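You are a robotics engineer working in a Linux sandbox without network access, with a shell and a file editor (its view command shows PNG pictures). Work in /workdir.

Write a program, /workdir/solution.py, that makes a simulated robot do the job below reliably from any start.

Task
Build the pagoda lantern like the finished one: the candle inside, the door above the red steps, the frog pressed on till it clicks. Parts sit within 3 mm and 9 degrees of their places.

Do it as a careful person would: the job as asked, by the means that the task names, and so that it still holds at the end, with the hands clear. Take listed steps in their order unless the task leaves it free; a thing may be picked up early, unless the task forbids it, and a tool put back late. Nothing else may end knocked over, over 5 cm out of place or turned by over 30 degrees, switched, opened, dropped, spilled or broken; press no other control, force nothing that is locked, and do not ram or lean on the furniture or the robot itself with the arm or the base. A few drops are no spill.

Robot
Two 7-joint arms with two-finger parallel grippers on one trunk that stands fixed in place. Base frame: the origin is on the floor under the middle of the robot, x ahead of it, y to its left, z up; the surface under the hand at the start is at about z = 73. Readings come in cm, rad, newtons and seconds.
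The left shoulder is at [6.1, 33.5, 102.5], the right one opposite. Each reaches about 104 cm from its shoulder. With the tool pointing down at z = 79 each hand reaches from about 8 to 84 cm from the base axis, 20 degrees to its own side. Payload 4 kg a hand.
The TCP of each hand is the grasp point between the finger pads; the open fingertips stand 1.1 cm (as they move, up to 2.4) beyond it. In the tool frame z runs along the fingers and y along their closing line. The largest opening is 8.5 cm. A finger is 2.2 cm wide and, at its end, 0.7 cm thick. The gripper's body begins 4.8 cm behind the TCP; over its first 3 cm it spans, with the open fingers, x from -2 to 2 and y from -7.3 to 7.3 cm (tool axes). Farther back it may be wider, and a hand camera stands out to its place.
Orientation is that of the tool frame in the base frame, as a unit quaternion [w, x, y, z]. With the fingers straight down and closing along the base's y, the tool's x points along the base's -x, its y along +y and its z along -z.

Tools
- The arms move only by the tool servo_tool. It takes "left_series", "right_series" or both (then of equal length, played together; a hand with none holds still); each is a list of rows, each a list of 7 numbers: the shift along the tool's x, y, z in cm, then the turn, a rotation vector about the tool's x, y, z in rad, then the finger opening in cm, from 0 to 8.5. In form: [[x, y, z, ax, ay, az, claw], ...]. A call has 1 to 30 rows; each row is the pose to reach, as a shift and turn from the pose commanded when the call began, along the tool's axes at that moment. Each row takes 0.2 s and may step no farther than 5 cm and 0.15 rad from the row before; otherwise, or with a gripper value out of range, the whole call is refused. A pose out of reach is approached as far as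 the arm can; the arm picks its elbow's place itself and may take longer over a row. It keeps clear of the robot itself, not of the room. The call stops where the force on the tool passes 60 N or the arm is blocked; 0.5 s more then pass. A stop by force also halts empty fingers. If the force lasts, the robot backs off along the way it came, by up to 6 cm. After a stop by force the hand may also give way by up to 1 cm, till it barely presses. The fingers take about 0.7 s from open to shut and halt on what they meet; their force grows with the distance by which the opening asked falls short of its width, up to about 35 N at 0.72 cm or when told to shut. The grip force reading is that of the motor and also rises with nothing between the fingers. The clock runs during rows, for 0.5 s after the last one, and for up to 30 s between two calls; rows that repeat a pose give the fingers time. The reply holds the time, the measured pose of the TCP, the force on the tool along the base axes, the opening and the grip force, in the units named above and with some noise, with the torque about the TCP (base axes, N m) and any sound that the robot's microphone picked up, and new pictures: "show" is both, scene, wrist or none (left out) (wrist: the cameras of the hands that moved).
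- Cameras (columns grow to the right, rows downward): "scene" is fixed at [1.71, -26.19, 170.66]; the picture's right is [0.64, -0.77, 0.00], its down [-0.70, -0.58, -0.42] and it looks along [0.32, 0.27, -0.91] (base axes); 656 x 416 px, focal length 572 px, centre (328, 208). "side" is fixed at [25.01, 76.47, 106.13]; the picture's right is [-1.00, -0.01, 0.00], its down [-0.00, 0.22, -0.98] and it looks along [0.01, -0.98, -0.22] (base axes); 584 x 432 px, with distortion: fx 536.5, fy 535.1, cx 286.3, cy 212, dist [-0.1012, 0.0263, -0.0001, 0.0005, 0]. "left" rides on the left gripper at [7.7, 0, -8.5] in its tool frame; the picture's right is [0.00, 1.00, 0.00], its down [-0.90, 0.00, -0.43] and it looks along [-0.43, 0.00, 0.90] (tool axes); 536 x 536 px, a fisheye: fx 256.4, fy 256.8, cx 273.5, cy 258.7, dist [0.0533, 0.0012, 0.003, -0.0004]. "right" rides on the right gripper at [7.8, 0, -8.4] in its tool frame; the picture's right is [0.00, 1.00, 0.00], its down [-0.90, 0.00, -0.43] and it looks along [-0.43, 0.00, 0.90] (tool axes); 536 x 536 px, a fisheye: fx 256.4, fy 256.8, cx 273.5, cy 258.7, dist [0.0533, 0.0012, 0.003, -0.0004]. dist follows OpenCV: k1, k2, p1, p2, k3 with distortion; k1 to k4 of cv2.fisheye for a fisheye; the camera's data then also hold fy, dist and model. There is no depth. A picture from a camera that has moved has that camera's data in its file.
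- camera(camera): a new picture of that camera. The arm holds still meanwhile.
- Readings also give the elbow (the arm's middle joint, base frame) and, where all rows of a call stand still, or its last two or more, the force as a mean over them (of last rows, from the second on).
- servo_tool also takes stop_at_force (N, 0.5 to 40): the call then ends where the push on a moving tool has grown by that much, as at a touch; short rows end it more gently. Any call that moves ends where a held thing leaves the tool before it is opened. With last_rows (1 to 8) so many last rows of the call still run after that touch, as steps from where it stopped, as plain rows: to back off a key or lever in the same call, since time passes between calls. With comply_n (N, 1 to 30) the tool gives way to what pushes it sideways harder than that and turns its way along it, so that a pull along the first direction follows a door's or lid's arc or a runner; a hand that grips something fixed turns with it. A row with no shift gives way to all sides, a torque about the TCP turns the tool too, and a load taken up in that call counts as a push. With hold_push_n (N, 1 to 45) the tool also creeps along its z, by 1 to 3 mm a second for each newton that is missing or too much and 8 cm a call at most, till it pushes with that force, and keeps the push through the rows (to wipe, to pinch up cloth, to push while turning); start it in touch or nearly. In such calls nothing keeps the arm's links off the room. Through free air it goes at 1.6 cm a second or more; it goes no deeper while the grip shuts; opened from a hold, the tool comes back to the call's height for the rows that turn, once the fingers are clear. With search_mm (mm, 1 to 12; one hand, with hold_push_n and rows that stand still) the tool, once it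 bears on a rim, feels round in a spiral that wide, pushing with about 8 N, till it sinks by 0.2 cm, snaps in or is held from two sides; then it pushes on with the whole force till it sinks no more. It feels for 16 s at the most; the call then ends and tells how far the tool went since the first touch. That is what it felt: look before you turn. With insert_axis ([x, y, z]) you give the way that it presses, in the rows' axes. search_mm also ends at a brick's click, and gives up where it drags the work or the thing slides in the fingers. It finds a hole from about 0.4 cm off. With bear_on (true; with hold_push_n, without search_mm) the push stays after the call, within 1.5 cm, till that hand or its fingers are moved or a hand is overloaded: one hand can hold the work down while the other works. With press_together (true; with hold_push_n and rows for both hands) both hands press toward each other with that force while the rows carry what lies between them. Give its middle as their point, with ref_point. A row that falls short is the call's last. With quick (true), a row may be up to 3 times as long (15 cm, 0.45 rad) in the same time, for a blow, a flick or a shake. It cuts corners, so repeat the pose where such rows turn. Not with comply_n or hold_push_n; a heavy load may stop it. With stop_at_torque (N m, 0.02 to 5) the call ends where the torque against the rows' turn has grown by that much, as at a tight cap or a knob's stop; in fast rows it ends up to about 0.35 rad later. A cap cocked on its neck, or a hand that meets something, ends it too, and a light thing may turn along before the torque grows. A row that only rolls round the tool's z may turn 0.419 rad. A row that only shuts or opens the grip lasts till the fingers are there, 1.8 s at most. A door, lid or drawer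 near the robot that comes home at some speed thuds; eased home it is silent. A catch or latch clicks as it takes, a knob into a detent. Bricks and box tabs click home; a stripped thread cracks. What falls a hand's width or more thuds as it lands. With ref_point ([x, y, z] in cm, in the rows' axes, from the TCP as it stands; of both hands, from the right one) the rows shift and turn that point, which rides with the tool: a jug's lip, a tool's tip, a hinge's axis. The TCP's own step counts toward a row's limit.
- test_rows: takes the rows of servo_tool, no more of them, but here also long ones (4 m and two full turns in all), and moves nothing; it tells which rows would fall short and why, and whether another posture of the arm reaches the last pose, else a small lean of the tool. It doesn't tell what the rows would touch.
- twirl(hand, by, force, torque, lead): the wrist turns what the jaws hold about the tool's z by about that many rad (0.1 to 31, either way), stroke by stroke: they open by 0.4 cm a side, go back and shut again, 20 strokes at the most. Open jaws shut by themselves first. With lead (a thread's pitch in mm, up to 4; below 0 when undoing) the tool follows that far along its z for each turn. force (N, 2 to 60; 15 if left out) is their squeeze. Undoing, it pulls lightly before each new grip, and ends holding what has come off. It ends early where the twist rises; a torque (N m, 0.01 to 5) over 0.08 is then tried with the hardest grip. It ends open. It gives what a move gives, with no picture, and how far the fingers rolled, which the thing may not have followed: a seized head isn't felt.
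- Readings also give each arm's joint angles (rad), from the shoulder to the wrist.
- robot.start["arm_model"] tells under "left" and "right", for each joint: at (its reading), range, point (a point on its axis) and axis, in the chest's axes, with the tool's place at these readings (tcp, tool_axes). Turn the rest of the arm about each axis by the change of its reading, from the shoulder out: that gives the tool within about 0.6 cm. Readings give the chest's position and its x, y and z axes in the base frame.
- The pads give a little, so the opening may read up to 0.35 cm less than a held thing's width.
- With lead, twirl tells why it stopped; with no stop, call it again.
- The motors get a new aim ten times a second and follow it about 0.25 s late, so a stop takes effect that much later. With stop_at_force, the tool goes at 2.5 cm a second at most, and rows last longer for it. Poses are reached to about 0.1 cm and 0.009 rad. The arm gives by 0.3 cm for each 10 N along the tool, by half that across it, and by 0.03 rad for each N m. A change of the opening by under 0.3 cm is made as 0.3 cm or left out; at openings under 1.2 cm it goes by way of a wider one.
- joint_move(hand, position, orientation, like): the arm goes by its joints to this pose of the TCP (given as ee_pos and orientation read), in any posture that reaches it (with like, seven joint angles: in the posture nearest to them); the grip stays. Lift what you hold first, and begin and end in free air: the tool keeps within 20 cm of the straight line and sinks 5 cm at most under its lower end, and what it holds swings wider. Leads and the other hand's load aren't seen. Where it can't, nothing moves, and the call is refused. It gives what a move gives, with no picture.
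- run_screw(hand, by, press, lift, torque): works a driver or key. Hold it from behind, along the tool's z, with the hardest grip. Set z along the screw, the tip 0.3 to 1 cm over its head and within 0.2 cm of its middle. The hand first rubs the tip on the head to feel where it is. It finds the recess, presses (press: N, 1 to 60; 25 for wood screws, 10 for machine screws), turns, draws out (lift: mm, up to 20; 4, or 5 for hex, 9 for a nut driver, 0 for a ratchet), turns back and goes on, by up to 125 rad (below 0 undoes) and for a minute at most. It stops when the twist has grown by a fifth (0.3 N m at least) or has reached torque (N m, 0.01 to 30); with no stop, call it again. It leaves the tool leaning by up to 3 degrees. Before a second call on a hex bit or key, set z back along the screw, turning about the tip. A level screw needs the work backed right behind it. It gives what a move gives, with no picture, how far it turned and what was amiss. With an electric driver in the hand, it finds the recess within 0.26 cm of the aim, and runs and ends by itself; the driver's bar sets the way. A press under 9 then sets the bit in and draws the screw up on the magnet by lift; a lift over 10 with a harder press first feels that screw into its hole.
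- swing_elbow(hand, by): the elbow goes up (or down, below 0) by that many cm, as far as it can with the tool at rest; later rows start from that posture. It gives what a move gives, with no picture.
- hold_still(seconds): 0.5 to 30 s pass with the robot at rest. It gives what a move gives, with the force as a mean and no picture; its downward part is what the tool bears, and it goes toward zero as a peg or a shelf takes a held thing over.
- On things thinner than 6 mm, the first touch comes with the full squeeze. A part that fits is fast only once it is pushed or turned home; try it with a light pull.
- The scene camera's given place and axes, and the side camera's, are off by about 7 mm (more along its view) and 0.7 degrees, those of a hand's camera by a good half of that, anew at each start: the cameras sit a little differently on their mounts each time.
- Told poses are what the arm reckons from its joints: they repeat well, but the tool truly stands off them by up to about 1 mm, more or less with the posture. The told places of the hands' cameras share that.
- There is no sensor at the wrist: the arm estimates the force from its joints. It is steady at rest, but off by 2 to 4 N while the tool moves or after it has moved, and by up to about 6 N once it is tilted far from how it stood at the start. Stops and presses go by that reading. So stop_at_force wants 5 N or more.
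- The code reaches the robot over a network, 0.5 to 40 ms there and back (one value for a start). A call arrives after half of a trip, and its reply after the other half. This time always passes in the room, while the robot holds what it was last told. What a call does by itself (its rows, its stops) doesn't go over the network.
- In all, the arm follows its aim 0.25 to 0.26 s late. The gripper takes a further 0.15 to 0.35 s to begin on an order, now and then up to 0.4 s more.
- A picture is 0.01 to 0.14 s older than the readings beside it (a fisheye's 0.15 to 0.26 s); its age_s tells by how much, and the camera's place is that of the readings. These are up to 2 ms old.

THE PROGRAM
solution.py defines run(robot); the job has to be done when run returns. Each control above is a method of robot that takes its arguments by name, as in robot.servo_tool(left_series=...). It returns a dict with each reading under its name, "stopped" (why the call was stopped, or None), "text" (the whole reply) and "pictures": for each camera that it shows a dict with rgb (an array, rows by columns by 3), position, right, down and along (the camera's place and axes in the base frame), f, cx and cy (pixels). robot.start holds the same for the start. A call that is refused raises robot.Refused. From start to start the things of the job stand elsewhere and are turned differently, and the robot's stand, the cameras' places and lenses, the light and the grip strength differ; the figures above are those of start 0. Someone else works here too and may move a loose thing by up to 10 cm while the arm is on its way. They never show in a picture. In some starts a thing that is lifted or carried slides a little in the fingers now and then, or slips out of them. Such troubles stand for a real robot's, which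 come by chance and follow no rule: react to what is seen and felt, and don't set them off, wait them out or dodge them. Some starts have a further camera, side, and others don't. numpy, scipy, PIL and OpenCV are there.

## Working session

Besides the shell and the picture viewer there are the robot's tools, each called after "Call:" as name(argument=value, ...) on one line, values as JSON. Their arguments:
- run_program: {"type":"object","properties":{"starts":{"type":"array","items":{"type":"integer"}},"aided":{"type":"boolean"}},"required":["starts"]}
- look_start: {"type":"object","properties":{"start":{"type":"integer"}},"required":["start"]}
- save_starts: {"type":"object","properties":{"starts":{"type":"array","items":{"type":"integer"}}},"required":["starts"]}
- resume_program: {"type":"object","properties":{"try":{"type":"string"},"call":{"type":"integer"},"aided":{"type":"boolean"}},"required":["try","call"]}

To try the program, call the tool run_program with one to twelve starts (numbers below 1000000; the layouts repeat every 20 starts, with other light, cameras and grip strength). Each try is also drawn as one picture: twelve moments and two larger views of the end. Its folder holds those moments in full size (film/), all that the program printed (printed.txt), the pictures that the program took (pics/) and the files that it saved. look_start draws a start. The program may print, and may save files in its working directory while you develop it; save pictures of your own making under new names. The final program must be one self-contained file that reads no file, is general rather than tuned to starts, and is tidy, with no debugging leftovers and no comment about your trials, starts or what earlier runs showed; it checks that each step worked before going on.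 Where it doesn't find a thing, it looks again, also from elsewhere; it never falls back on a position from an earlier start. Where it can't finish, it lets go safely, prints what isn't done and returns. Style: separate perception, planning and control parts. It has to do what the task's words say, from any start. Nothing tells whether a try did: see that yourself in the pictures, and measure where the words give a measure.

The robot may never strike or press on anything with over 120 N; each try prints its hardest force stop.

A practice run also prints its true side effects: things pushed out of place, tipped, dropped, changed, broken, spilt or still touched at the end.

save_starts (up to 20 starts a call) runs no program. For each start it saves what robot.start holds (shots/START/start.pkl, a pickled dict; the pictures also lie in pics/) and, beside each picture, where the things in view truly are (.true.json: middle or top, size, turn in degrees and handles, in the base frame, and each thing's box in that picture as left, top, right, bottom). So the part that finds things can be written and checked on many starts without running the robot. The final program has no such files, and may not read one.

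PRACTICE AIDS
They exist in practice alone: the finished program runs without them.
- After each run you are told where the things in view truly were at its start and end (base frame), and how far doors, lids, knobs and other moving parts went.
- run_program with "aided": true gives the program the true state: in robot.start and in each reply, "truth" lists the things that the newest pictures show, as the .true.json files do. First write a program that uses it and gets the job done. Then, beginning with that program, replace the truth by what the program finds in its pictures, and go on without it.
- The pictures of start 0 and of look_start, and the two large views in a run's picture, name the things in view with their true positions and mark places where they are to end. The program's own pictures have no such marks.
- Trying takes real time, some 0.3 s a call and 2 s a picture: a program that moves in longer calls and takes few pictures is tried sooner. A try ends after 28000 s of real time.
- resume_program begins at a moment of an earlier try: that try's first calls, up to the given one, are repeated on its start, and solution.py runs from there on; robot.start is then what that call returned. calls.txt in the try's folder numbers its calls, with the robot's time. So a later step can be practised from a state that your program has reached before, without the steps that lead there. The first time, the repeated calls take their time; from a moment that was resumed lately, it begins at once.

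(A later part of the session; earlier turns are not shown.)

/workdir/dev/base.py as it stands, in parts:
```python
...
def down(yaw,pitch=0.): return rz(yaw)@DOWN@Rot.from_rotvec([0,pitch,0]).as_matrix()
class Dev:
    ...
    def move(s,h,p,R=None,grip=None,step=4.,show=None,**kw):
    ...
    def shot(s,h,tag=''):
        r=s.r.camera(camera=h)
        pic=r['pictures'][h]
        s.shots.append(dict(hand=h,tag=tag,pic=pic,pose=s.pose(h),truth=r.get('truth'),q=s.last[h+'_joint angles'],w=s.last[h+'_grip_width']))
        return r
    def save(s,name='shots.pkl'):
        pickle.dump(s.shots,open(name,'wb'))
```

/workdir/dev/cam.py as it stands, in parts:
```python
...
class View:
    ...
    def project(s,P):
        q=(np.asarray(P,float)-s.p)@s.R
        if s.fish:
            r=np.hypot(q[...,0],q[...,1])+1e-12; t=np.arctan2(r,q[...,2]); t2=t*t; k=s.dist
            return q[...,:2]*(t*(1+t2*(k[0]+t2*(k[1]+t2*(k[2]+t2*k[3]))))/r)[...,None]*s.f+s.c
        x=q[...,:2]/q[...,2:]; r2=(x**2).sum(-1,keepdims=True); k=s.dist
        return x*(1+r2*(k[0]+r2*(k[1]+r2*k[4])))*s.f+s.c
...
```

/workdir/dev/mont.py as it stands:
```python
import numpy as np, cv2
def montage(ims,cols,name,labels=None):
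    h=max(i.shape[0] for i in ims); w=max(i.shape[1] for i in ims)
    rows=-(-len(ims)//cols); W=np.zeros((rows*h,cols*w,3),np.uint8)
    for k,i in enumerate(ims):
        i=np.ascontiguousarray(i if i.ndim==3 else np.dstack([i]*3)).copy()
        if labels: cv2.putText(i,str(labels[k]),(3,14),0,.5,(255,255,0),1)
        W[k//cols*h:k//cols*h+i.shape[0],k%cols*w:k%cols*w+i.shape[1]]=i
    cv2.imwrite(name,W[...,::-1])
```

View /workdir/pics/m.png

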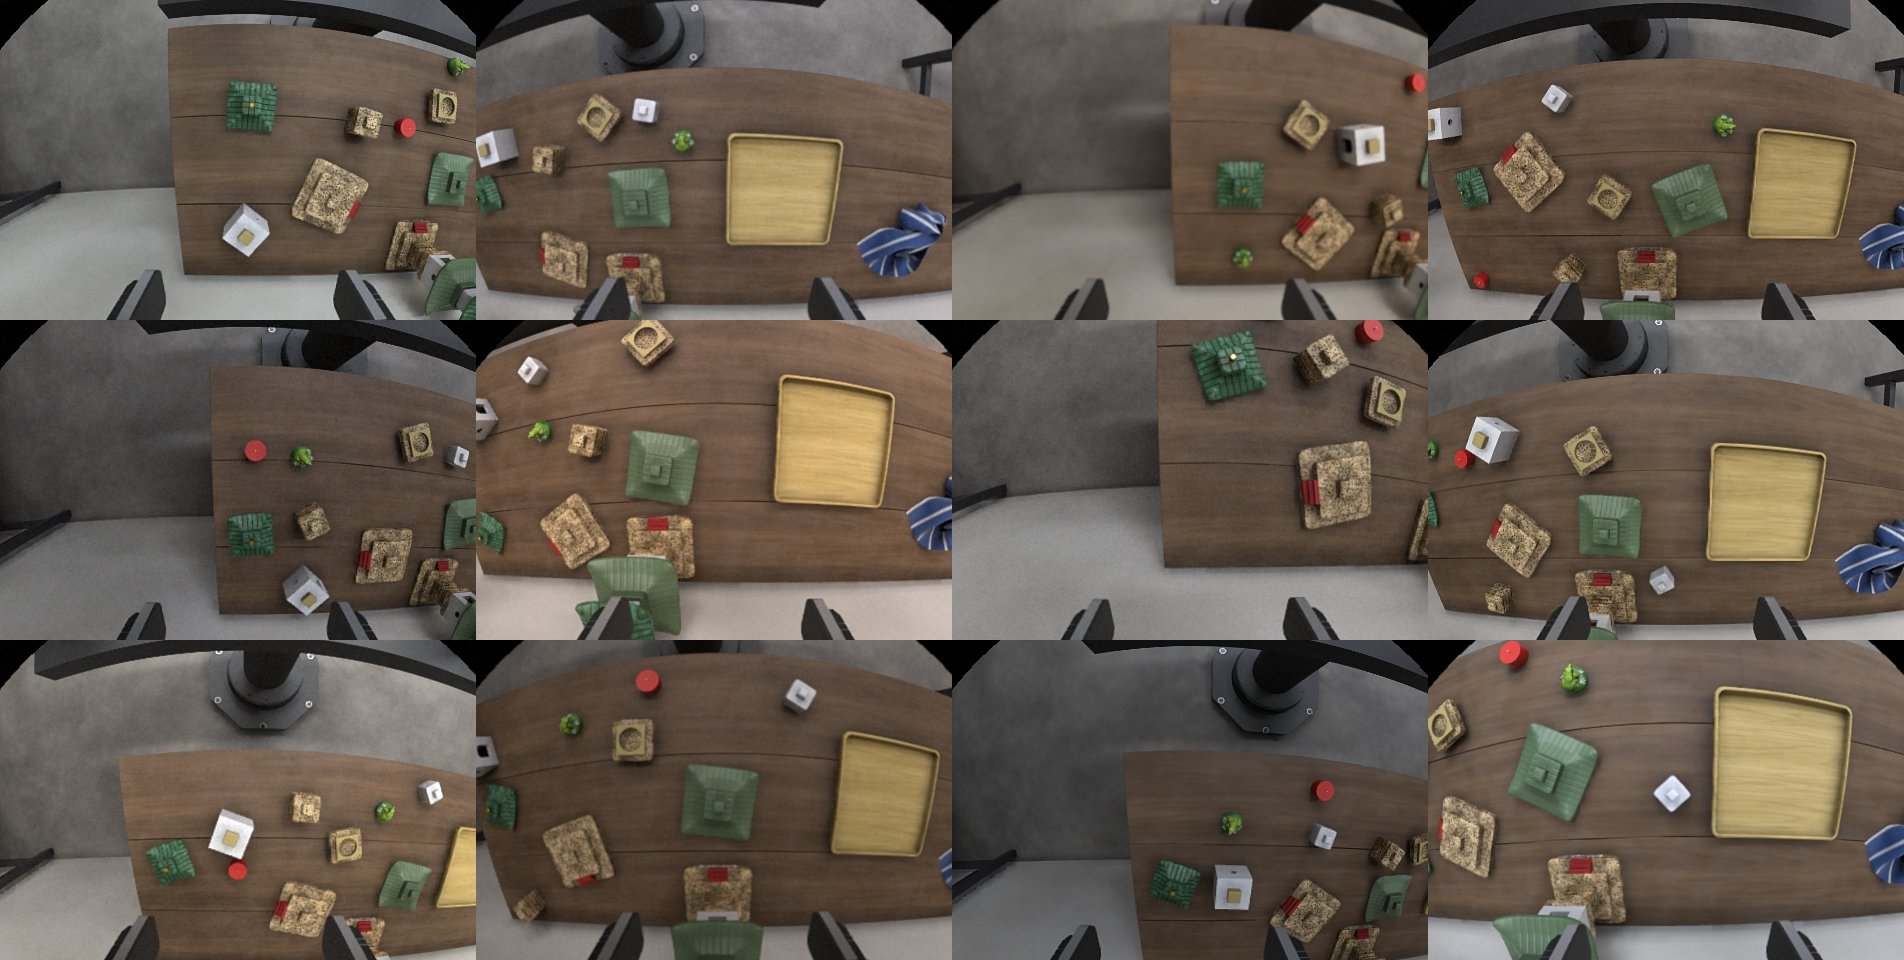

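```bash
cd /workdir; cat > dev/geo.py <<'E'
import numpy as np, cv2
from scipy.spatial.transform import Rotation as Rot
WOOD,STONE,WHITE,RED,TAN,SAGE,JADE,MOSS,LIME,DARK,OTHER=range(11)
PAL=np.array([(120,80,50),(230,190,130),(255,255,255),(255,0,0),(190,190,40),(130,190,130),(0,160,130),(0,90,0),(150,255,0),(0,0,0),(90,90,200),(255,0,255)],np.uint8)
def pose(p=(0,0,0),R=np.eye(3)):
    T=np.eye(4); T[:3,:3]=R; T[:3,3]=p; return T
def rz(a): return Rot.from_rotvec([0,0,a]).as_matrix()
def apply(T,P): return P@T[:3,:3].T+T[:3,3]
def ring(z,half,r):
    n=7 if r>1 else 4 if r>0 else 1
    a=np.linspace(0,np.pi/2,n); q=np.column_stack([half-r+r*np.cos(a),half-r+r*np.sin(a),np.full(n,z)])
    return np.vstack([q@rz(k*np.pi/2).T for k in range(4)])
def block(z0,z1,half,corner=0,bevel=0):
    rs=[ring(z0,half,corner),ring(z1-bevel,half,corner)]
    if bevel: rs+=[ring(z1-.3*bevel,half-.3*bevel,max(corner-.3*bevel,.05)),ring(z1,half-bevel,max(corner-bevel,.05))]
    return np.vstack(rs)
def box(x,y,z): return np.array([(a,b,c) for a in x for b in y for c in z],float)
def eaves(half,corner,lift,lip,neck,zneck):
    t=np.linspace(0,half-corner,4); a=np.linspace(0,np.pi/4,3)[1:]
    edge=np.vstack([np.column_stack([np.full(4,half),t]),half-corner+corner*np.column_stack([np.cos(a),np.sin(a)])])
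    rise=lift*(edge[:,1]/edge[-1,1])**2.5
    secs=[]
    for e,r in zip(edge,rise):
        u=e/np.abs(e).max()
        secs.append([[*(e-lip/2*u),r],[*(e-.15*lip*u),r+.15*lip],[*e,r+lip/2],[*(e-.15*lip*u),r+.85*lip],[*(e-lip/2*u),r+lip],[*(neck*u),0],[*(neck*u),zneck*.9]])
    secs=np.array(secs); m=secs[:,:,[1,0,2]]
    pieces=[np.vstack([*secs[:2],*secs[:2]*[1,-1,1]]),np.vstack(secs[1:3]),np.vstack(m[1:3]),np.vstack([*secs[2:],*m[2:]])]
    return [p@rz(k*np.pi/2).T for k in range(4) for p in pieces]
def blob(c,r,pitch=0):
    a,b=np.meshgrid(np.linspace(0,2*np.pi,8,endpoint=False),np.linspace(-1.2,1.2,5))
    s=np.stack([np.cos(a)*np.cos(b),np.sin(a)*np.cos(b),np.sin(b)],-1).reshape(-1,3)
    return (s*r)@Rot.from_rotvec([0,-pitch,0]).as_matrix().T+c
DIM=dict(
 plinth=dict(half=5.5,corner=.9,top=1.3,bevel=.25,tier=3.9,tiertop=2.6),
 column=dict(half=2.1,corner=.3,top=4.4,bevel=.2),
 floor=dict(half=2.9,corner=.5,top=2.3,bevel=.2,waist=1.1,foot=2.05,rim=2.08,rimtop=3.,well=1.68),
 candle=dict(half=1.55,top=2.3),
 chamber=dict(half=2.7,top=5.4,peg=1.,pegtop=6.5),
 large=dict(half=5.2,corner=.7,lift=1.1,lip=.55),
 storey=dict(half=1.6,corner=.2,top=3.,bevel=.15),
 small=dict(half=3.7,corner=.55,lift=.9,lip=.5),
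 frog=dict(half=1.68,top=1.55,bevel=.7))
def build(k,**o):
    from types import SimpleNamespace as N
    d=N(**{**DIM[k],**o})
    if k=='plinth': return [(STONE,block(0,d.top,d.half,d.corner,d.bevel)),(STONE,block(d.top,d.tiertop,d.tier,.6,.2)),(RED,np.vstack([box((3.9,5.4),(-1.7,1.7),(d.top,1.7)),box((3.9,4.3),(-1.7,1.7),(2.6,))])),(STONE,block(2.6,3.7,1.2,.3,.2))]
    if k=='column': return [(STONE,block(0,d.top,d.half,d.corner,d.bevel)),(STONE,block(4.4,5.5,.9,.25,.25))]
    if k=='floor': return [(STONE,np.vstack([ring(0,d.foot,.3),block(d.waist,d.top,d.half,d.corner,d.bevel)])),(TAN,block(2.3,d.rimtop,d.rim,.05)),(STONE,ring(d.rimtop+.01,d.well,d.well))]
    if k=='candle': return [(RED,block(0,d.top,d.half,d.half))]
    if k=='chamber': return [(WHITE,block(0,d.top,d.half)),(TAN,block(5.4,d.pegtop,d.peg,.15,.1))]
    if k=='large': return [(SAGE,p) for p in eaves(d.half,d.corner,d.lift,d.lip,2.,2.35)]+[(SAGE,block(2.2,3.5,2.,.3,.15)),(SAGE,block(3.5,4.6,.75,.2,.2))]
    if k=='storey': return [(WHITE,block(0,d.top,d.half,d.corner,d.bevel)),(WHITE,block(3.,4.1,.65,.15,.2))]
    if k=='small': return [(JADE,p) for p in eaves(d.half,d.corner,d.lift,d.lip,1.4,2.1)]+[(JADE,block(2.,3.3,1.4,.2,.1)),(TAN,blob((0,0,3.85),(.36,.36,.38)))]
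    if k=='frog': return [(MOSS,np.vstack([ring(0,d.half-.2,d.half-.2),block(.35,d.top,d.half,d.half,d.bevel)])),(LIME,blob((-.1,0,2.4),(1.55,.6,.5),.6)),(LIME,blob((-.7,0,1.9),(.7,1.,.45)))]
TRUE={'lantern plinth':'plinth','lantern column':'column','lantern floor':'floor','red candle':'candle','lantern chamber':'chamber','large lantern roof':'large','upper lantern storey':'storey','small lantern roof':'small','frog finial':'frog'}
def truepose(t): return pose([*t['centre'][:2],t['foot_top_z'][0]],rz(np.radians(t['yaw']-90)))
E
cat > t.py <<'E'
import sys; sys.path.insert(0,'dev')
import pickle
from mont import *; from cam import *; from geo import *
S=pickle.load(open('runs/002_start0/shots.pkl','rb')); fix=pickle.load(open('dev/fix0.pkl','rb'))
ims=[]
for i in (2,5,9,12,14,17,20,22,25,31,8,1):
    s=S[i]; v=View(s['pic'],fix[s['hand']]); t=[t for t in s['truth'] if t['name']==s['tag']][0]; T=truepose(t); k=TRUE[t['name']]
    c=v.project(apply(T,np.array([0,0,2.]))); w=85 if k in('plinth','large') else 70 if k in ('small','chamber') else 55 if k in('floor','column') else 42; z=420/(2*w); o=(c-w).astype(int)
    im=cv2.resize(v.rgb[o[1]:o[1]+2*w,o[0]:o[0]+2*w],None,fx=z,fy=z,interpolation=cv2.INTER_CUBIC)
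    for m,P in build(k):
        uv=((v.project(apply(T,P))-o+.5)*z-.5).astype(np.int32); cv2.polylines(im,[cv2.convexHull(uv)],True,(0,0,255),1)
    ims.append(im)
montage(ims,4,'pics/m.png')
E
python3 t.py
```

```text
(no output)
```

View /workdir/pics/m.png

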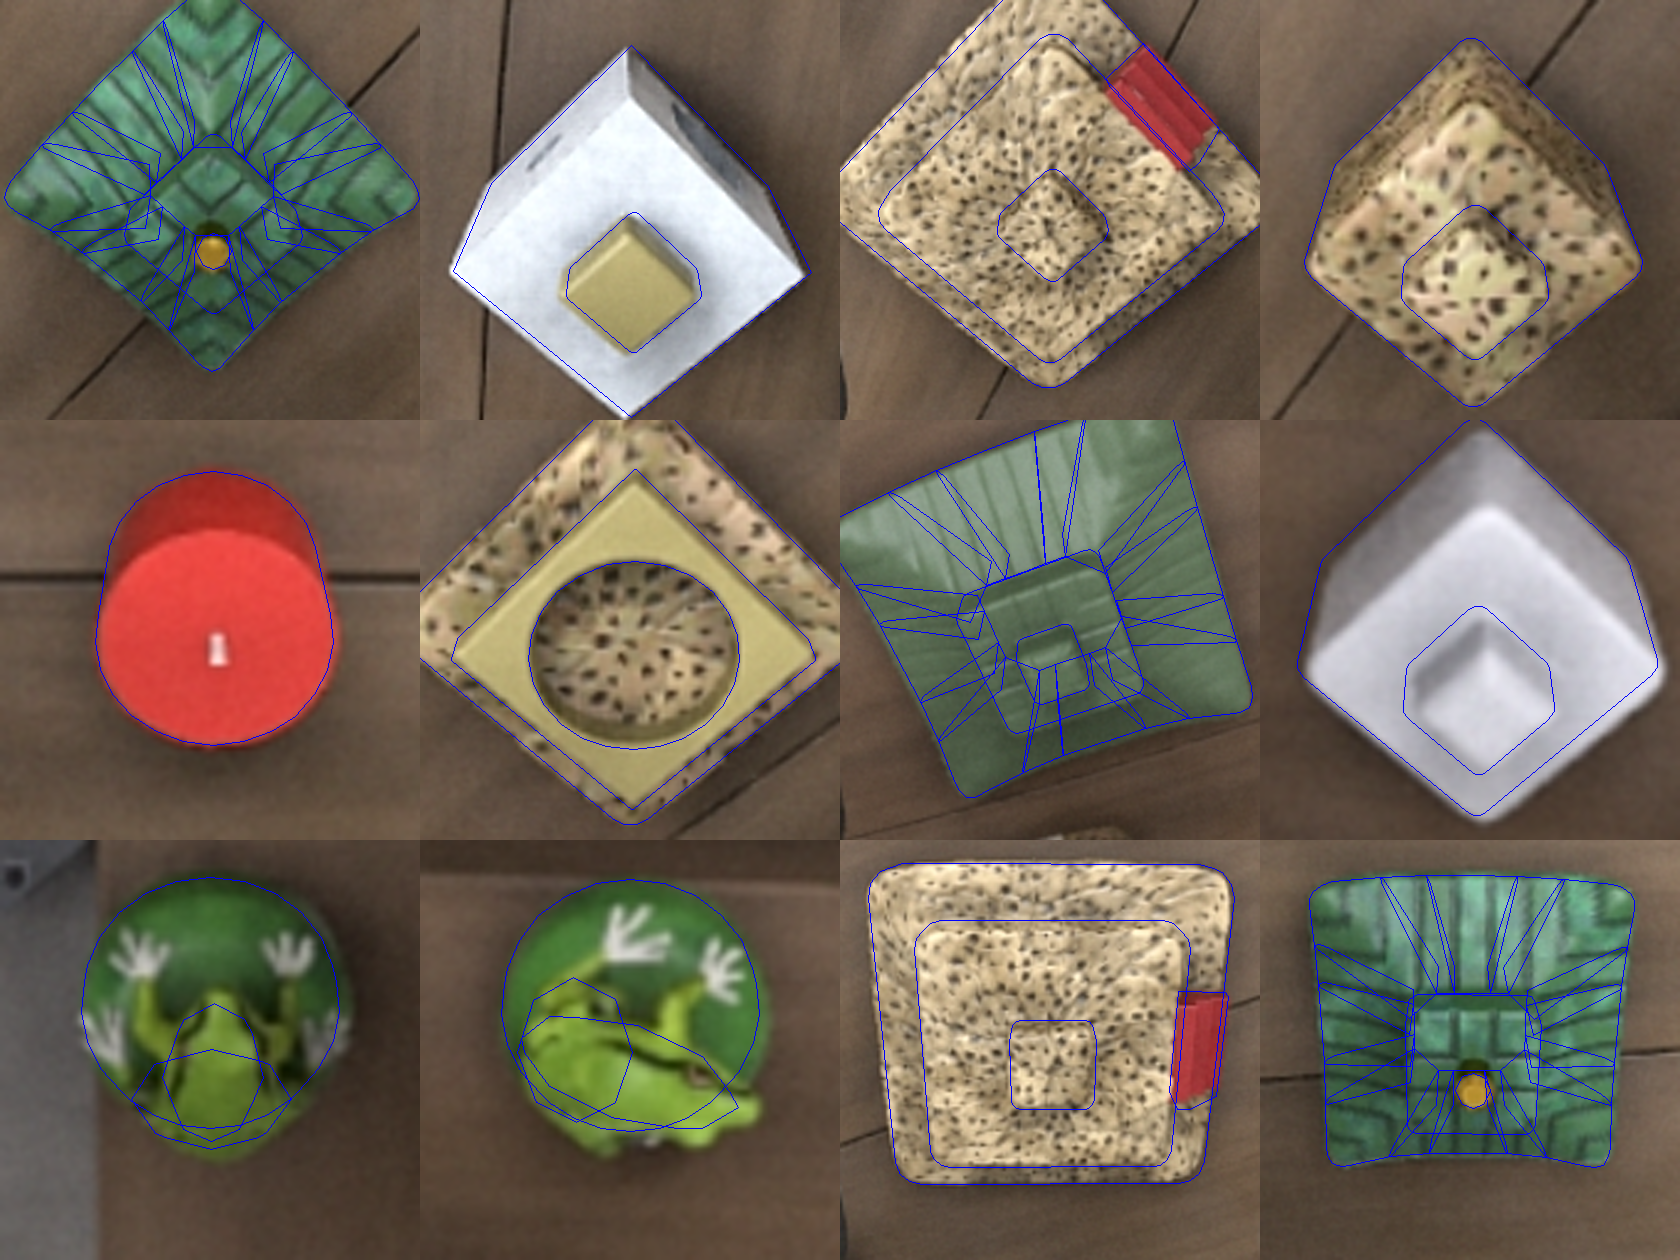

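Call:
save_starts(starts=[20,21,22,23,24,25,26,27,28,29,30,31,32,33,34,35,36,37,38,39])

```text
shots/20: start.pkl, pics/000_scene.true.json, pics/000_right.true.json, pics/000_left.true.json, pics/000_side.true.json
shots/21: start.pkl, pics/000_scene.true.json, pics/000_right.true.json, pics/000_left.true.json, pics/000_side.true.json
shots/22: start.pkl, pics/000_scene.true.json, pics/000_right.true.json, pics/000_left.true.json, pics/000_side.true.json
shots/23: start.pkl, pics/000_scene.true.json, pics/000_right.true.json, pics/000_left.true.json, pics/000_side.true.json
shots/24: start.pkl, pics/000_scene.true.json, pics/000_right.true.json, pics/000_left.true.json, pics/000_side.true.json
shots/25: start.pkl, pics/000_scene.true.json, pics/000_right.true.json, pics/000_left.true.json, pics/000_side.true.json
shots/26: start.pkl, pics/000_scene.true.json, pics/000_right.true.json, pics/000_left.true.json, pics/000_side.true.json
shots/27: start.pkl, pics/000_scene.true.json, pics/000_right.true.json, pics/000_left.true.json, pics/000_side.true.json
shots/28: start.pkl, pics/000_scene.true.json, pics/000_right.true.json, pics/000_left.true.json, pics/000_side.true.json
shots/29: start.pkl, pics/000_scene.true.json, pics/000_right.true.json, pics/000_left.true.json, pics/000_side.true.json
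shots/30: start.pkl, pics/000_scene.true.json, pics/000_right.true.json, pics/000_left.true.json, pics/000_side.true.json
shots/31: start.pkl, pics/000_scene.true.json, pics/000_right.true.json, pics/000_left.true.json, pics/000_side.true.json
shots/32: start.pkl, pics/000_scene.true.json, pics/000_right.true.json, pics/000_left.true.json, pics/000_side.true.json
shots/33: start.pkl, pics/000_scene.true.json, pics/000_right.true.json, pics/000_left.true.json, pics/000_side.true.json
shots/34: start.pkl, pics/000_scene.true.json, pics/000_right.true.json, pics/000_left.true.json, pics/000_side.true.json
shots/35: start.pkl, pics/000_scene.true.json, pics/000_right.true.json, pics/000_left.true.json, pics/000_side.true.json
shots/36: start.pkl, pics/000_scene.true.json, pics/000_right.true.json, pics/000_left.true.json, pics/000_side.true.json
shots/37: start.pkl, pics/000_scene.true.json, pics/000_right.true.json, pics/000_left.true.json, pics/000_side.true.json
shots/38: start.pkl, pics/000_scene.true.json, pics/000_right.true.json, pics/000_left.true.json, pics/000_side.true.json
shots/39: start.pkl, pics/000_scene.true.json, pics/000_right.true.json, pics/000_left.true.json, pics/000_side.true.json
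```

```bash
cd /workdir; cat > solution.py <<'E'
import sys; sys.path.insert(0,'/workdir/dev')
from base import *
def ext(w): return 1.1+np.sqrt(5.75**2-(w/2-.55)**2)-4.4
P=[('lantern column',4.2,1.5),('lantern floor',5.8,.4),('red candle',3.1,1.0),('lantern chamber',5.4,2.0),('large lantern roof',4.0,2.45),('upper lantern storey',3.2,.6),('small lantern roof',2.8,2.15),('frog finial',3.4,.2)]
def run(robot):
    d=Dev(robot); h='right'; rad=np.radians
    rng=np.random.default_rng(int(robot.start['pictures']['left']['rgb'].sum()))
    T={t['name']:t for t in robot.start['truth']}
    def upd():
        for t in d.last['truth']: T[t['name']]=t
    d.move('left',[*d.pose('left')[0][:2],110],down(0))
    d.move('left',[30,50,110],down(rad(60)))
    d.move('right',[*d.pose('right')[0][:2],110],down(0))
    def survey(tag):
        for x,y,yaw in ((42,-24,0),(42,-4,0),(40,16,0)):
            d.move(h,[x,y,108],down(rad(yaw),rad(-15))); d.shot(h,tag); upd()
    survey('survey')
    S=T['finished pagoda lantern']['centre']; c=[S[0]-21,min(T['lantern plinth']['centre'][1],S[1]-14)]
    d.move(h,[*c,108],down(0))
    for y,p,z in ((0,20,86),(0,-20,88),(-90,0,86),(-180,0,86),(-90,0,92)):
        d.move(h,[*c,z],down(rad(y),rad(p))); d.shot(h,'cal')
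    d.move(h,[*c,107],down(rad(-30)))
    mode=rng.integers(3)
    for name,w,tip in P:
        upd(); t=T[name]; c=t['centre']
        if c[0]>S[0]-3 or np.hypot(c[0]-6,c[1]+33.5)>63 or np.hypot(c[0]-6,c[1]+33.5)<27 or np.hypot(c[0]-S[0],c[1]-S[1])<15 or t['tilt']>3: continue
        y=(t['yaw']+60)%90-60
        d.move(h,[c[0],c[1],107],down(rad(y)),grip=min(8.5,w+2))
        z=73+tip+ext(w)
        d.move(h,[c[0],c[1],z+6],down(rad(y))); d.shot(h,'pre '+name)
        d.move(h,[c[0],c[1],z+1],down(rad(y)))
        d.move(h,[c[0],c[1],z],down(rad(y)),stop_at_force=6)
        d.last=robot.servo_tool(right_series=[[0,0,0,0,0,0,w-.8]]); d.open[h]=w-.8
        d.move(h,[c[0],c[1],z+6],down(rad(y))); d.shot(h,'held '+name)
        if mode<2 and 'roof' not in name: H,pit=3.,rng.uniform(48,62)
        else: H,pit=rng.choice([10,18,26]),rng.uniform(0,6)
        d.move(h,[c[0],c[1],z+H],down(rad(y),rad(pit))) if pit<10 else (d.move(h,[c[0],c[1],z+12],down(rad(y),rad(-40))),d.move(h,[c[0],c[1],z+5],down(rad(y),rad(-50)),stop_at_force=6))
        d.last=robot.servo_tool(right_series=[[0,0,0,0,0,0,8.5]]*6); d.open[h]=8.5; heard=d.last.get('heard')
        d.move(h,[c[0],c[1],max(z+H,90)]); d.move(h,[c[0],c[1],max(z+H,90)],down(rad(y))); upd(); t=T[name]
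        print(name[-12:],H,round(pit),heard,'->',np.round(np.array(t['centre'])-c,1),'tilt',t['tilt'],'top',t['foot_top_z'])
        c=t['centre']
        if t['tilt']>5 and c[0]<S[0]-3 and c[2]>73 and np.hypot(c[0]-S[0],c[1]-S[1])>15:
            for yy in (0,-60): d.move(h,[c[0],c[1],84],down(rad(yy))); d.shot(h,'tipped '+name)
        d.move(h,[*d.pose(h)[0][:2],107])
    survey('survey2')
    d.save()
E

```

```text
(no output)
```

Call:
run_program(starts=[1,2,8,9,10,11,12,34], aided=true)

```text
start 1: the program ran to its end; ended at 184 s after 122 calls; force stops 0; side effects: none; picture: runs/009_start1/film.png
truly, at the start (base frame, cm): lantern plinth middle [63.7, -3.7, 74.8], turned -18.0 degrees; lantern column middle [42.6, -0.7, 75.7], turned -105.0 degrees; lantern floor middle [36.9, 9.7, 74.5], turned -132.0 degrees; red candle middle [36.0, -29.4, 74.2], turned -27.0 degrees; lantern chamber middle [38.9, -12.7, 76.2], turned 5.0 degrees; large lantern roof middle [51.1, 15.0, 75.3], turned -89.0 degrees; upper lantern storey middle [36.6, 17.6, 75.0], turned -103.0 degrees; small lantern roof middle [48.3, -21.0, 75.1], turned -80.0 degrees; frog finial middle [41.7, 23.1, 74.6], turned -95.0 degrees; bamboo tray middle [50.0, 39.5, 73.9], turned -90.0 degrees; finished pagoda lantern middle [67.7, 12.0, 86.9], turned -90.0 degrees
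truly, at the end (base frame, cm): lantern plinth middle [63.7, -3.7, 74.8], turned -18.0 degrees; lantern column middle [42.5, -5.6, 75.1], turned 3.0 degrees; lantern floor middle [40.3, 8.3, 74.5], turned -112.0 degrees; red candle middle [39.0, -30.5, 74.2], turned -28.0 degrees; lantern chamber middle [34.6, -22.5, 75.7], turned -116.0 degrees; large lantern roof middle [51.1, 15.0, 75.3], turned -89.0 degrees; upper lantern storey middle [38.4, 25.2, 74.8], turned 33.0 degrees; small lantern roof middle [47.7, -20.5, 75.1], turned -81.0 degrees; frog finial middle [43.2, 24.0, 74.6], turned -92.0 degrees; finished pagoda lantern middle [67.7, 12.0, 86.9], turned -90.0 degrees; bamboo tray middle [50.0, 39.5, 73.9], turned -90.0 degrees
ntern column 3.0 52 None -> [-0.1 -4.9 -0.6] tilt 90 top [73.0, 77.2]
antern floor 3.0 51 None -> [ 3.4 -1.4  0. ] tilt 0 top [73.0, 76.0]
short right [36.0, -29.4, np.float64(88.36237582645306)] [ 0.23        0.09       -1.73237583]
short right [36.0, -29.4, np.float64(81.36237582645306)] [0.32       0.13       5.21762417]
red candle 3.0 60 thud -> [ 3.  -1.1  0. ] tilt 0 top [73.0, 75.4]
short right [38.9, -13.0, np.float64(82.03291665038935)] [0.1        0.1        5.72708335]
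tern chamber 3.0 58 None -> [-4.3 -9.5 -0.5] tilt 90 top [73.0, 78.4]
ntern storey 3.0 54 None -> [ 1.8  7.6 -0.2] tilt 137 top [72.2, 77.4]
short right [np.float64(38.31), np.float64(25.28), 107] [-0.05 -0.21 -3.68]
lantern roof 10 0 thud -> [-0.6  0.5  0. ] tilt 0 top [73.0, 77.2]

start 2: the program ran to its end; ended at 115 s after 87 calls; force stops 0; side effects: none; picture: runs/009_start2/film.png
truly, at the start (base frame, cm): lantern plinth middle [58.5, -3.5, 74.8], turned -35.0 degrees; lantern column middle [52.4, 9.3, 75.7], turned -62.0 degrees; lantern floor middle [39.6, -9.4, 74.5], turned 149.0 degrees; red candle middle [28.8, 11.9, 74.2], turned 99.0 degrees; lantern chamber middle [41.3, 0.3, 76.2], turned 15.0 degrees; large lantern roof middle [42.8, 23.5, 75.3], turned -95.0 degrees; upper lantern storey middle [31.1, 26.0, 75.0], turned -16.0 degrees; small lantern roof middle [49.8, -19.0, 75.1], turned -89.0 degrees; frog finial middle [62.8, -17.6, 74.6], turned -85.0 degrees; finished pagoda lantern middle [62.7, 17.0, 86.9], turned -90.0 degrees; bamboo tray middle [45.0, 44.5, 73.9], turned -90.0 degrees
truly, at the end (base frame, cm): lantern plinth middle [58.5, -3.5, 74.8], turned -35.0 degrees; lantern column middle [52.4, 9.3, 75.7], turned -62.0 degrees; lantern floor middle [36.9, -10.7, 74.5], turned 148.0 degrees; red candle middle [27.7, 11.9, 74.2], turned 99.0 degrees; lantern chamber middle [36.3, -3.2, 75.7], turned 46.0 degrees; large lantern roof middle [42.8, 23.5, 75.3], turned -95.0 degrees; upper lantern storey middle [31.1, 26.0, 75.0], turned -16.0 degrees; small lantern roof middle [41.3, -20.7, 74.8], turned -85.0 degrees; frog finial middle [62.8, -17.6, 74.6], turned -85.0 degrees; finished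 pagoda lantern middle [62.7, 17.0, 86.9], turned -90.0 degrees; bamboo tray middle [45.0, 44.5, 73.9], turned -90.0 degrees
antern floor 18 5 thud -> [-2.5 -0.4  0. ] tilt 0 top [73.0, 76.0]
red candle 10 3 thud -> [-1.1  0.   0. ] tilt 0 top [73.0, 75.4]
tern chamber 10 2 thud -> [-5.  -3.5 -0.5] tilt 90 top [73.0, 78.4]
lantern roof 10 4 thud -> [-8.5 -1.7 -0.3] tilt 137 top [70.7, 78.8]

start 8: the program ran to its end; ended at 129 s after 96 calls; force stops 0; side effects: lantern chamber on the floor; lantern column was dropped, not set down; lantern chamber was dropped, not set down; lantern floor was dropped, not set down; picture: runs/009_start8/film.png
truly, at the start (base frame, cm): lantern plinth middle [64.5, 3.0, 74.8], turned -14.0 degrees; lantern column middle [44.0, 1.1, 75.7], turned 177.0 degrees; lantern floor middle [50.5, 9.3, 74.5], turned -78.0 degrees; red candle middle [55.2, -9.6, 74.2], turned 74.0 degrees; lantern chamber middle [48.3, -10.5, 76.2], turned 69.0 degrees; large lantern roof middle [59.3, 24.9, 75.3], turned -99.0 degrees; upper lantern storey middle [39.6, 25.6, 75.0], turned 32.0 degrees; small lantern roof middle [54.3, -21.8, 75.1], turned -73.0 degrees; frog finial middle [44.2, 16.6, 74.6], turned -105.0 degrees; finished pagoda lantern middle [72.7, 17.0, 86.9], turned -90.0 degrees; bamboo tray middle [55.0, 44.5, 73.9], turned -90.0 degrees
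truly, at the end (base frame, cm): lantern plinth middle [64.5, 3.0, 74.8], turned -14.0 degrees; lantern column middle [39.7, 0.6, 75.1], turned 122.0 degrees; lantern floor middle [48.4, 4.9, 74.5], turned -69.0 degrees; red candle middle [53.6, -8.0, 74.2], turned 66.0 degrees; lantern chamber middle [51.4, -12.1, 2.7], turned 135.0 degrees; large lantern roof middle [59.3, 24.9, 75.3], turned -99.0 degrees; upper lantern storey middle [39.6, 25.6, 75.0], turned 32.0 degrees; small lantern roof middle [54.8, -21.7, 75.1], turned -74.0 degrees; frog finial middle [44.2, 16.6, 74.6], turned -105.0 degrees; finished pagoda lantern middle [72.7, 17.0, 86.9], turned -90.0 degrees; bamboo tray middle [55.0, 44.5, 73.9], turned -90.0 degrees
ntern column 18 1 thud -> [-4.3 -0.5 -0.6] tilt 90 top [73.0, 77.2]
antern floor 26 3 thud -> [-2.1 -4.4  0. ] tilt 0 top [73.0, 76.0]
red candle 26 5 thud -> [-1.6  1.6  0. ] tilt 0 top [73.0, 75.4]
tern chamber 18 2 thud, thud, thud -> [  3.2  -1.6 -73.5] tilt 90 top [0.0, 5.4]
lantern roof 10 5 thud -> [0.5 0.1 0. ] tilt 0 top [73.0, 77.2]

start 9: the program ran to its end; ended at 202 s after 139 calls; force stops 0; side effects: none; picture: runs/009_start9/film.png
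truly, at the start (base frame, cm): lantern plinth middle [59.6, -16.8, 74.8], turned 104.0 degrees; lantern column middle [69.7, -30.5, 75.7], turned 119.0 degrees; lantern floor middle [42.6, -4.7, 74.5], turned -94.0 degrees; red candle middle [34.4, -2.3, 74.2], turned -156.0 degrees; lantern chamber middle [40.2, -34.8, 76.2], turned -166.0 degrees; large lantern roof middle [52.1, 7.2, 75.3], turned -97.0 degrees; upper lantern storey middle [36.5, 18.1, 75.0], turned 152.0 degrees; small lantern roof middle [49.8, -32.4, 75.1], turned -109.0 degrees; frog finial middle [38.8, -14.9, 74.6], turned -140.0 degrees; finished pagoda lantern middle [67.7, 7.0, 86.9], turned -90.0 degrees; bamboo tray middle [50.0, 34.5, 73.9], turned -90.0 degrees
truly, at the end (base frame, cm): lantern plinth middle [59.6, -16.8, 74.8], turned 104.0 degrees; lantern column middle [69.7, -30.5, 75.7], turned 119.0 degrees; lantern floor middle [41.1, 3.4, 74.5], turned 118.0 degrees; red candle middle [37.6, -0.8, 74.2], turned -154.0 degrees; lantern chamber middle [41.2, -24.6, 75.7], turned 150.0 degrees; large lantern roof middle [52.2, 5.2, 75.3], turned -67.0 degrees; upper lantern storey middle [35.7, 22.7, 74.6], turned -42.0 degrees; small lantern roof middle [43.7, -31.0, 74.8], turned -119.0 degrees; frog finial middle [39.9, -17.4, 74.6], turned -145.0 degrees; finished pagoda lantern middle [67.7, 7.0, 86.9], turned -90.0 degrees; bamboo tray middle [50.0, 34.5, 73.9], turned -90.0 degrees
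short right [40, 16, 108] [  1.1  -11.54   0.02]
short right [46.7, -16.8, 86] [-0.01  0.    1.08]
short right [46.7, -16.8, 86] [-0.02  0.03  1.09]
short right [46.7, -16.8, 92] [-0.02  0.03 -4.91]
short right [42.6, -4.7, np.float64(80.34785670536078)] [0.06       0.01       4.50214329]
antern floor 3.0 52 None -> [1.7 8.2 0.4] tilt 168 top [72.8, 76.9]
short right [np.float64(44.33), np.float64(3.48), 107] [ -0.06  -0.24 -15.33]
short right [34.4, -2.3, np.float64(81.36237582645306)] [-0.05        0.11        4.24762417]
red candle 3.0 50 thud -> [3.2 1.5 0. ] tilt 0 top [73.0, 75.4]
short right [40.2, -34.8, np.float64(89.03291665038935)] [-0.03       -0.06       -1.69291665]
short right [40.2, -34.8, np.float64(82.03291665038935)] [-0.02       -0.05        5.29708335]
tern chamber 3.0 53 None -> [ 2.6  8.8 -0.5] tilt 90 top [73.0, 78.4]
lantern roof 18 1 thud -> [ 0.  -2.1  0. ] tilt 0 top [73.0, 77.6]
short right [36.5, 18.1, np.float64(80.95331761004103)] [ 0.02       -0.02        2.19668239]
ntern storey 3.0 53 None -> [-0.8  4.6 -0.4] tilt 90 top [73.0, 76.2]
lantern roof 18 4 thud -> [-6.1  1.4 -0.3] tilt 137 top [70.7, 78.8]
frog finial 3.0 59 None -> [ 1.1 -2.5  0. ] tilt 0 top [73.0, 76.3]

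start 10: the program ran to its end; ended at 153 s after 109 calls; force stops 0; side effects: lantern chamber on the floor; lantern storey broken; lantern chamber was dropped, not set down; lantern top was dropped, not set down; lantern column was dropped, not set down; picture: runs/009_start10/film.png
truly, at the start (base frame, cm): lantern plinth middle [62.9, -7.7, 74.8], turned -30.0 degrees; lantern column middle [49.8, 6.3, 75.7], turned -114.0 degrees; lantern floor middle [48.5, 16.5, 74.5], turned -163.0 degrees; red candle middle [40.0, -8.9, 74.2], turned -31.0 degrees; lantern chamber middle [56.3, -23.0, 76.2], turned 178.0 degrees; large lantern roof middle [60.1, 11.7, 75.3], turned -86.0 degrees; upper lantern storey middle [47.5, -7.9, 75.0], turned -104.0 degrees; small lantern roof middle [56.9, -32.5, 75.1], turned -110.0 degrees; frog finial middle [46.1, -23.3, 74.6], turned 65.0 degrees; finished pagoda lantern middle [72.7, 7.0, 86.9], turned -90.0 degrees; bamboo tray middle [55.0, 34.5, 73.9], turned -90.0 degrees
truly, at the end (base frame, cm): lantern plinth middle [62.9, -7.7, 74.8], turned -30.0 degrees; lantern column middle [52.3, 11.1, 75.1], turned -59.0 degrees; lantern floor middle [48.1, 18.0, 74.5], turned -179.0 degrees; red candle middle [37.8, -9.7, 74.2], turned -32.0 degrees; lantern chamber middle [68.6, -32.1, 2.7], turned 151.0 degrees; large lantern roof middle [60.3, 11.8, 75.3], turned -84.0 degrees; upper lantern storey middle [-813.3, 819.5, -6000.1], turned 82.0 degrees; small lantern roof middle [55.8, -36.3, 75.1], turned -146.0 degrees; frog finial middle [73.2, -39.5, 74.3], turned -94.0 degrees; finished pagoda lantern middle [72.7, 7.0, 86.9], turned -90.0 degrees; bamboo tray middle [55.0, 34.5,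 73.9], turned -90.0 degrees
ntern column 26 0 thud -> [ 2.5  4.8 -0.6] tilt 90 top [73.0, 77.2]
red candle 18 1 thud -> [-2.2 -0.8  0. ] tilt 0 top [73.0, 75.4]
tern chamber 26 4 thud, thud, thud, thud -> [ 12.3  -9.1 -73.5] tilt 90 top [0.0, 5.4]
ntern storey 10 3 crash, thud -> [ -860.8   827.4 -6075.1] tilt 93 top [-6002.5, -5997.8]
lantern roof 18 3 thud -> [-1.1 -3.8  0. ] tilt 0 top [73.0, 77.2]
frog finial 26 3 thud -> [ 27.1 -16.2  -0.3] tilt 117 top [71.4, 77.1]

start 11: the program ran to its end; ended at 190 s after 118 calls; force stops 0; side effects: none; picture: runs/009_start11/film.png
truly, at the start (base frame, cm): lantern plinth middle [58.0, -3.2, 74.8], turned -26.0 degrees; lantern column middle [44.3, -11.8, 75.7], turned 99.0 degrees; lantern floor middle [40.5, -2.6, 74.5], turned 21.0 degrees; red candle middle [33.4, 9.8, 74.2], turned -50.0 degrees; lantern chamber middle [37.3, -26.1, 76.2], turned -79.0 degrees; large lantern roof middle [50.1, 14.1, 75.3], turned -119.0 degrees; upper lantern storey middle [53.7, 29.9, 75.0], turned -138.0 degrees; small lantern roof middle [61.4, -19.4, 75.1], turned -66.0 degrees; frog finial middle [38.6, 18.0, 74.6], turned -106.0 degrees; finished pagoda lantern middle [67.7, 17.0, 86.9], turned -90.0 degrees; bamboo tray middle [50.0, 44.5, 73.9], turned -90.0 degrees
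truly, at the end (base frame, cm): lantern plinth middle [58.0, -3.2, 74.8], turned -26.0 degrees; lantern column middle [43.7, -12.2, 75.1], turned 94.0 degrees; lantern floor middle [42.4, -2.1, 74.5], turned 39.0 degrees; red candle middle [35.8, 7.2, 74.2], turned -47.0 degrees; lantern chamber middle [44.5, -23.9, 75.7], turned -76.0 degrees; large lantern roof middle [50.1, 14.1, 75.3], turned -119.0 degrees; upper lantern storey middle [53.7, 29.9, 75.0], turned -138.0 degrees; small lantern roof middle [52.3, -25.3, 75.1], turned -67.0 degrees; frog finial middle [41.7, 17.2, 74.6], turned -106.0 degrees; finished pagoda lantern middle [67.7, 17.0, 86.9], turned -90.0 degrees; bamboo tray middle [50.0, 44.5, 73.9], turned -90.0 degrees
short right [44.3, -11.8, np.float64(81.73714727996285)] [-0.02       -0.01        1.83285272]
ntern column 3.0 58 None -> [-0.6 -0.4 -0.6] tilt 90 top [73.0, 77.2]
antern floor 3.0 51 None -> [1.9 0.5 0. ] tilt 0 top [73.0, 76.0]
red candle 3.0 55 None -> [ 2.4 -2.6  0. ] tilt 0 top [73.0, 75.4]
short right [37.3, -26.1, np.float64(89.03291665038935)] [ 0.1         0.         -2.58291665]
short right [37.3, -26.1, np.float64(82.03291665038935)] [0.11       0.01       4.42708335]
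tern chamber 3.0 49 None -> [ 7.5  2.2 -0.5] tilt 90 top [73.0, 78.4]
lantern roof 18 3 thud -> [-9.1 -5.9  0. ] tilt 0 top [73.0, 77.2]
frog finial 3.0 60 None -> [ 3.1 -0.8  0. ] tilt 0 top [73.0, 76.3]

start 12: the program ran to its end; ended at 107 s after 79 calls; force stops 0; side effects: lantern column on the floor; lantern column was dropped, not set down; lantern floor was dropped, not set down; lantern top was dropped, not set down; picture: runs/009_start12/film.png
truly, at the start (base frame, cm): lantern plinth middle [52.1, -0.7, 74.8], turned -98.0 degrees; lantern column middle [34.2, 14.1, 75.7], turned -89.0 degrees; lantern floor middle [36.5, -12.2, 74.5], turned 170.0 degrees; red candle middle [52.0, 10.7, 74.2], turned -92.0 degrees; lantern chamber middle [38.7, -1.3, 76.2], turned 155.0 degrees; large lantern roof middle [54.0, 29.4, 75.3], turned -95.0 degrees; upper lantern storey middle [37.5, 25.5, 75.0], turned 140.0 degrees; small lantern roof middle [46.5, -18.2, 75.1], turned -73.0 degrees; frog finial middle [48.0, 18.1, 74.6], turned -90.0 degrees; finished pagoda lantern middle [67.7, 22.0, 86.9], turned -90.0 degrees; bamboo tray middle [50.0, 49.5, 73.9], turned -90.0 degrees
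truly, at the end (base frame, cm): 
ntern column 10 2 thud, thud, thud -> [ 13.8 -10.3 -72.9] tilt 149 top [-1.1, 6.7]
antern floor 26 1 thud -> [0. 0. 0.] tilt 0 top [73.0, 76.0]
STOPPED stopped in row 4 (right hand): the held thing left the tool; the commanded pose is now the
tern chamber 18 4 None -> [0. 0. 0.] tilt 0 top [73.0, 79.5]
lantern roof 26 1 thud -> [0. 0. 0.] tilt 0 top [73.0, 77.2]

start 34: the program ran to its end; ended at 180 s after 118 calls; force stops 0; side effects: lantern column on the floor; picture: runs/009_start34/film.png
truly, at the start (base frame, cm): lantern plinth middle [56.8, -1.1, 74.8], turned 132.0 degrees; lantern column middle [32.1, -0.4, 75.7], turned 137.0 degrees; lantern floor middle [30.3, 24.7, 74.5], turned -68.0 degrees; red candle middle [29.4, -13.9, 74.2], turned 118.0 degrees; lantern chamber middle [37.2, -14.7, 76.2], turned 76.0 degrees; large lantern roof middle [45.5, 20.2, 75.3], turned -69.0 degrees; upper lantern storey middle [43.6, -3.9, 75.0], turned 170.0 degrees; small lantern roof middle [58.3, -22.3, 75.1], turned -116.0 degrees; frog finial middle [40.7, 7.2, 74.6], turned 168.0 degrees; finished pagoda lantern middle [62.7, 17.0, 86.9], turned -90.0 degrees; bamboo tray middle [45.0, 44.5, 73.9], turned -90.0 degrees
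truly, at the end (base frame, cm): lantern plinth middle [56.8, -1.1, 74.8], turned 132.0 degrees; lantern column middle [64.5, -17.6, 2.1], turned -176.0 degrees; lantern floor middle [30.3, 24.7, 74.5], turned -68.0 degrees; red candle middle [30.9, -13.0, 74.2], turned 117.0 degrees; lantern chamber middle [36.0, -14.7, 75.7], turned 91.0 degrees; large lantern roof middle [45.5, 20.2, 75.3], turned -69.0 degrees; upper lantern storey middle [42.7, -1.2, 74.6], turned -105.0 degrees; small lantern roof middle [58.2, -22.2, 75.1], turned -114.0 degrees; frog finial middle [42.9, 6.5, 74.6], turned 162.0 degrees; finished pagoda lantern middle [62.7, 17.0, 86.9], turned -90.0 degrees; bamboo tray middle [45.0, 44.5, 73.9], turned -90.0 degrees
ntern column 3.0 48 thud -> [ 32.4 -17.2 -73.6] tilt 90 top [0.0, 4.2]
short right [29.4, -13.9, np.float64(88.36237582645306)] [ 0.01        0.03       -3.34237583]
short right [29.4, -13.9, np.float64(81.36237582645306)] [0.03       0.07       3.60762417]
red candle 3.0 50 None -> [1.5 0.9 0. ] tilt 0 top [73.0, 75.4]
tern chamber 3.0 62 None -> [-1.2  0.  -0.5] tilt 90 top [73.0, 78.4]
ntern storey 3.0 56 None -> [-0.9  2.7 -0.4] tilt 90 top [73.0, 76.2]
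lantern roof 18 1 thud -> [-0.1  0.1  0. ] tilt 0 top [73.0, 77.2]
frog finial 3.0 55 None -> [ 2.2 -0.7  0. ] tilt 0 top [73.0, 76.3]
```

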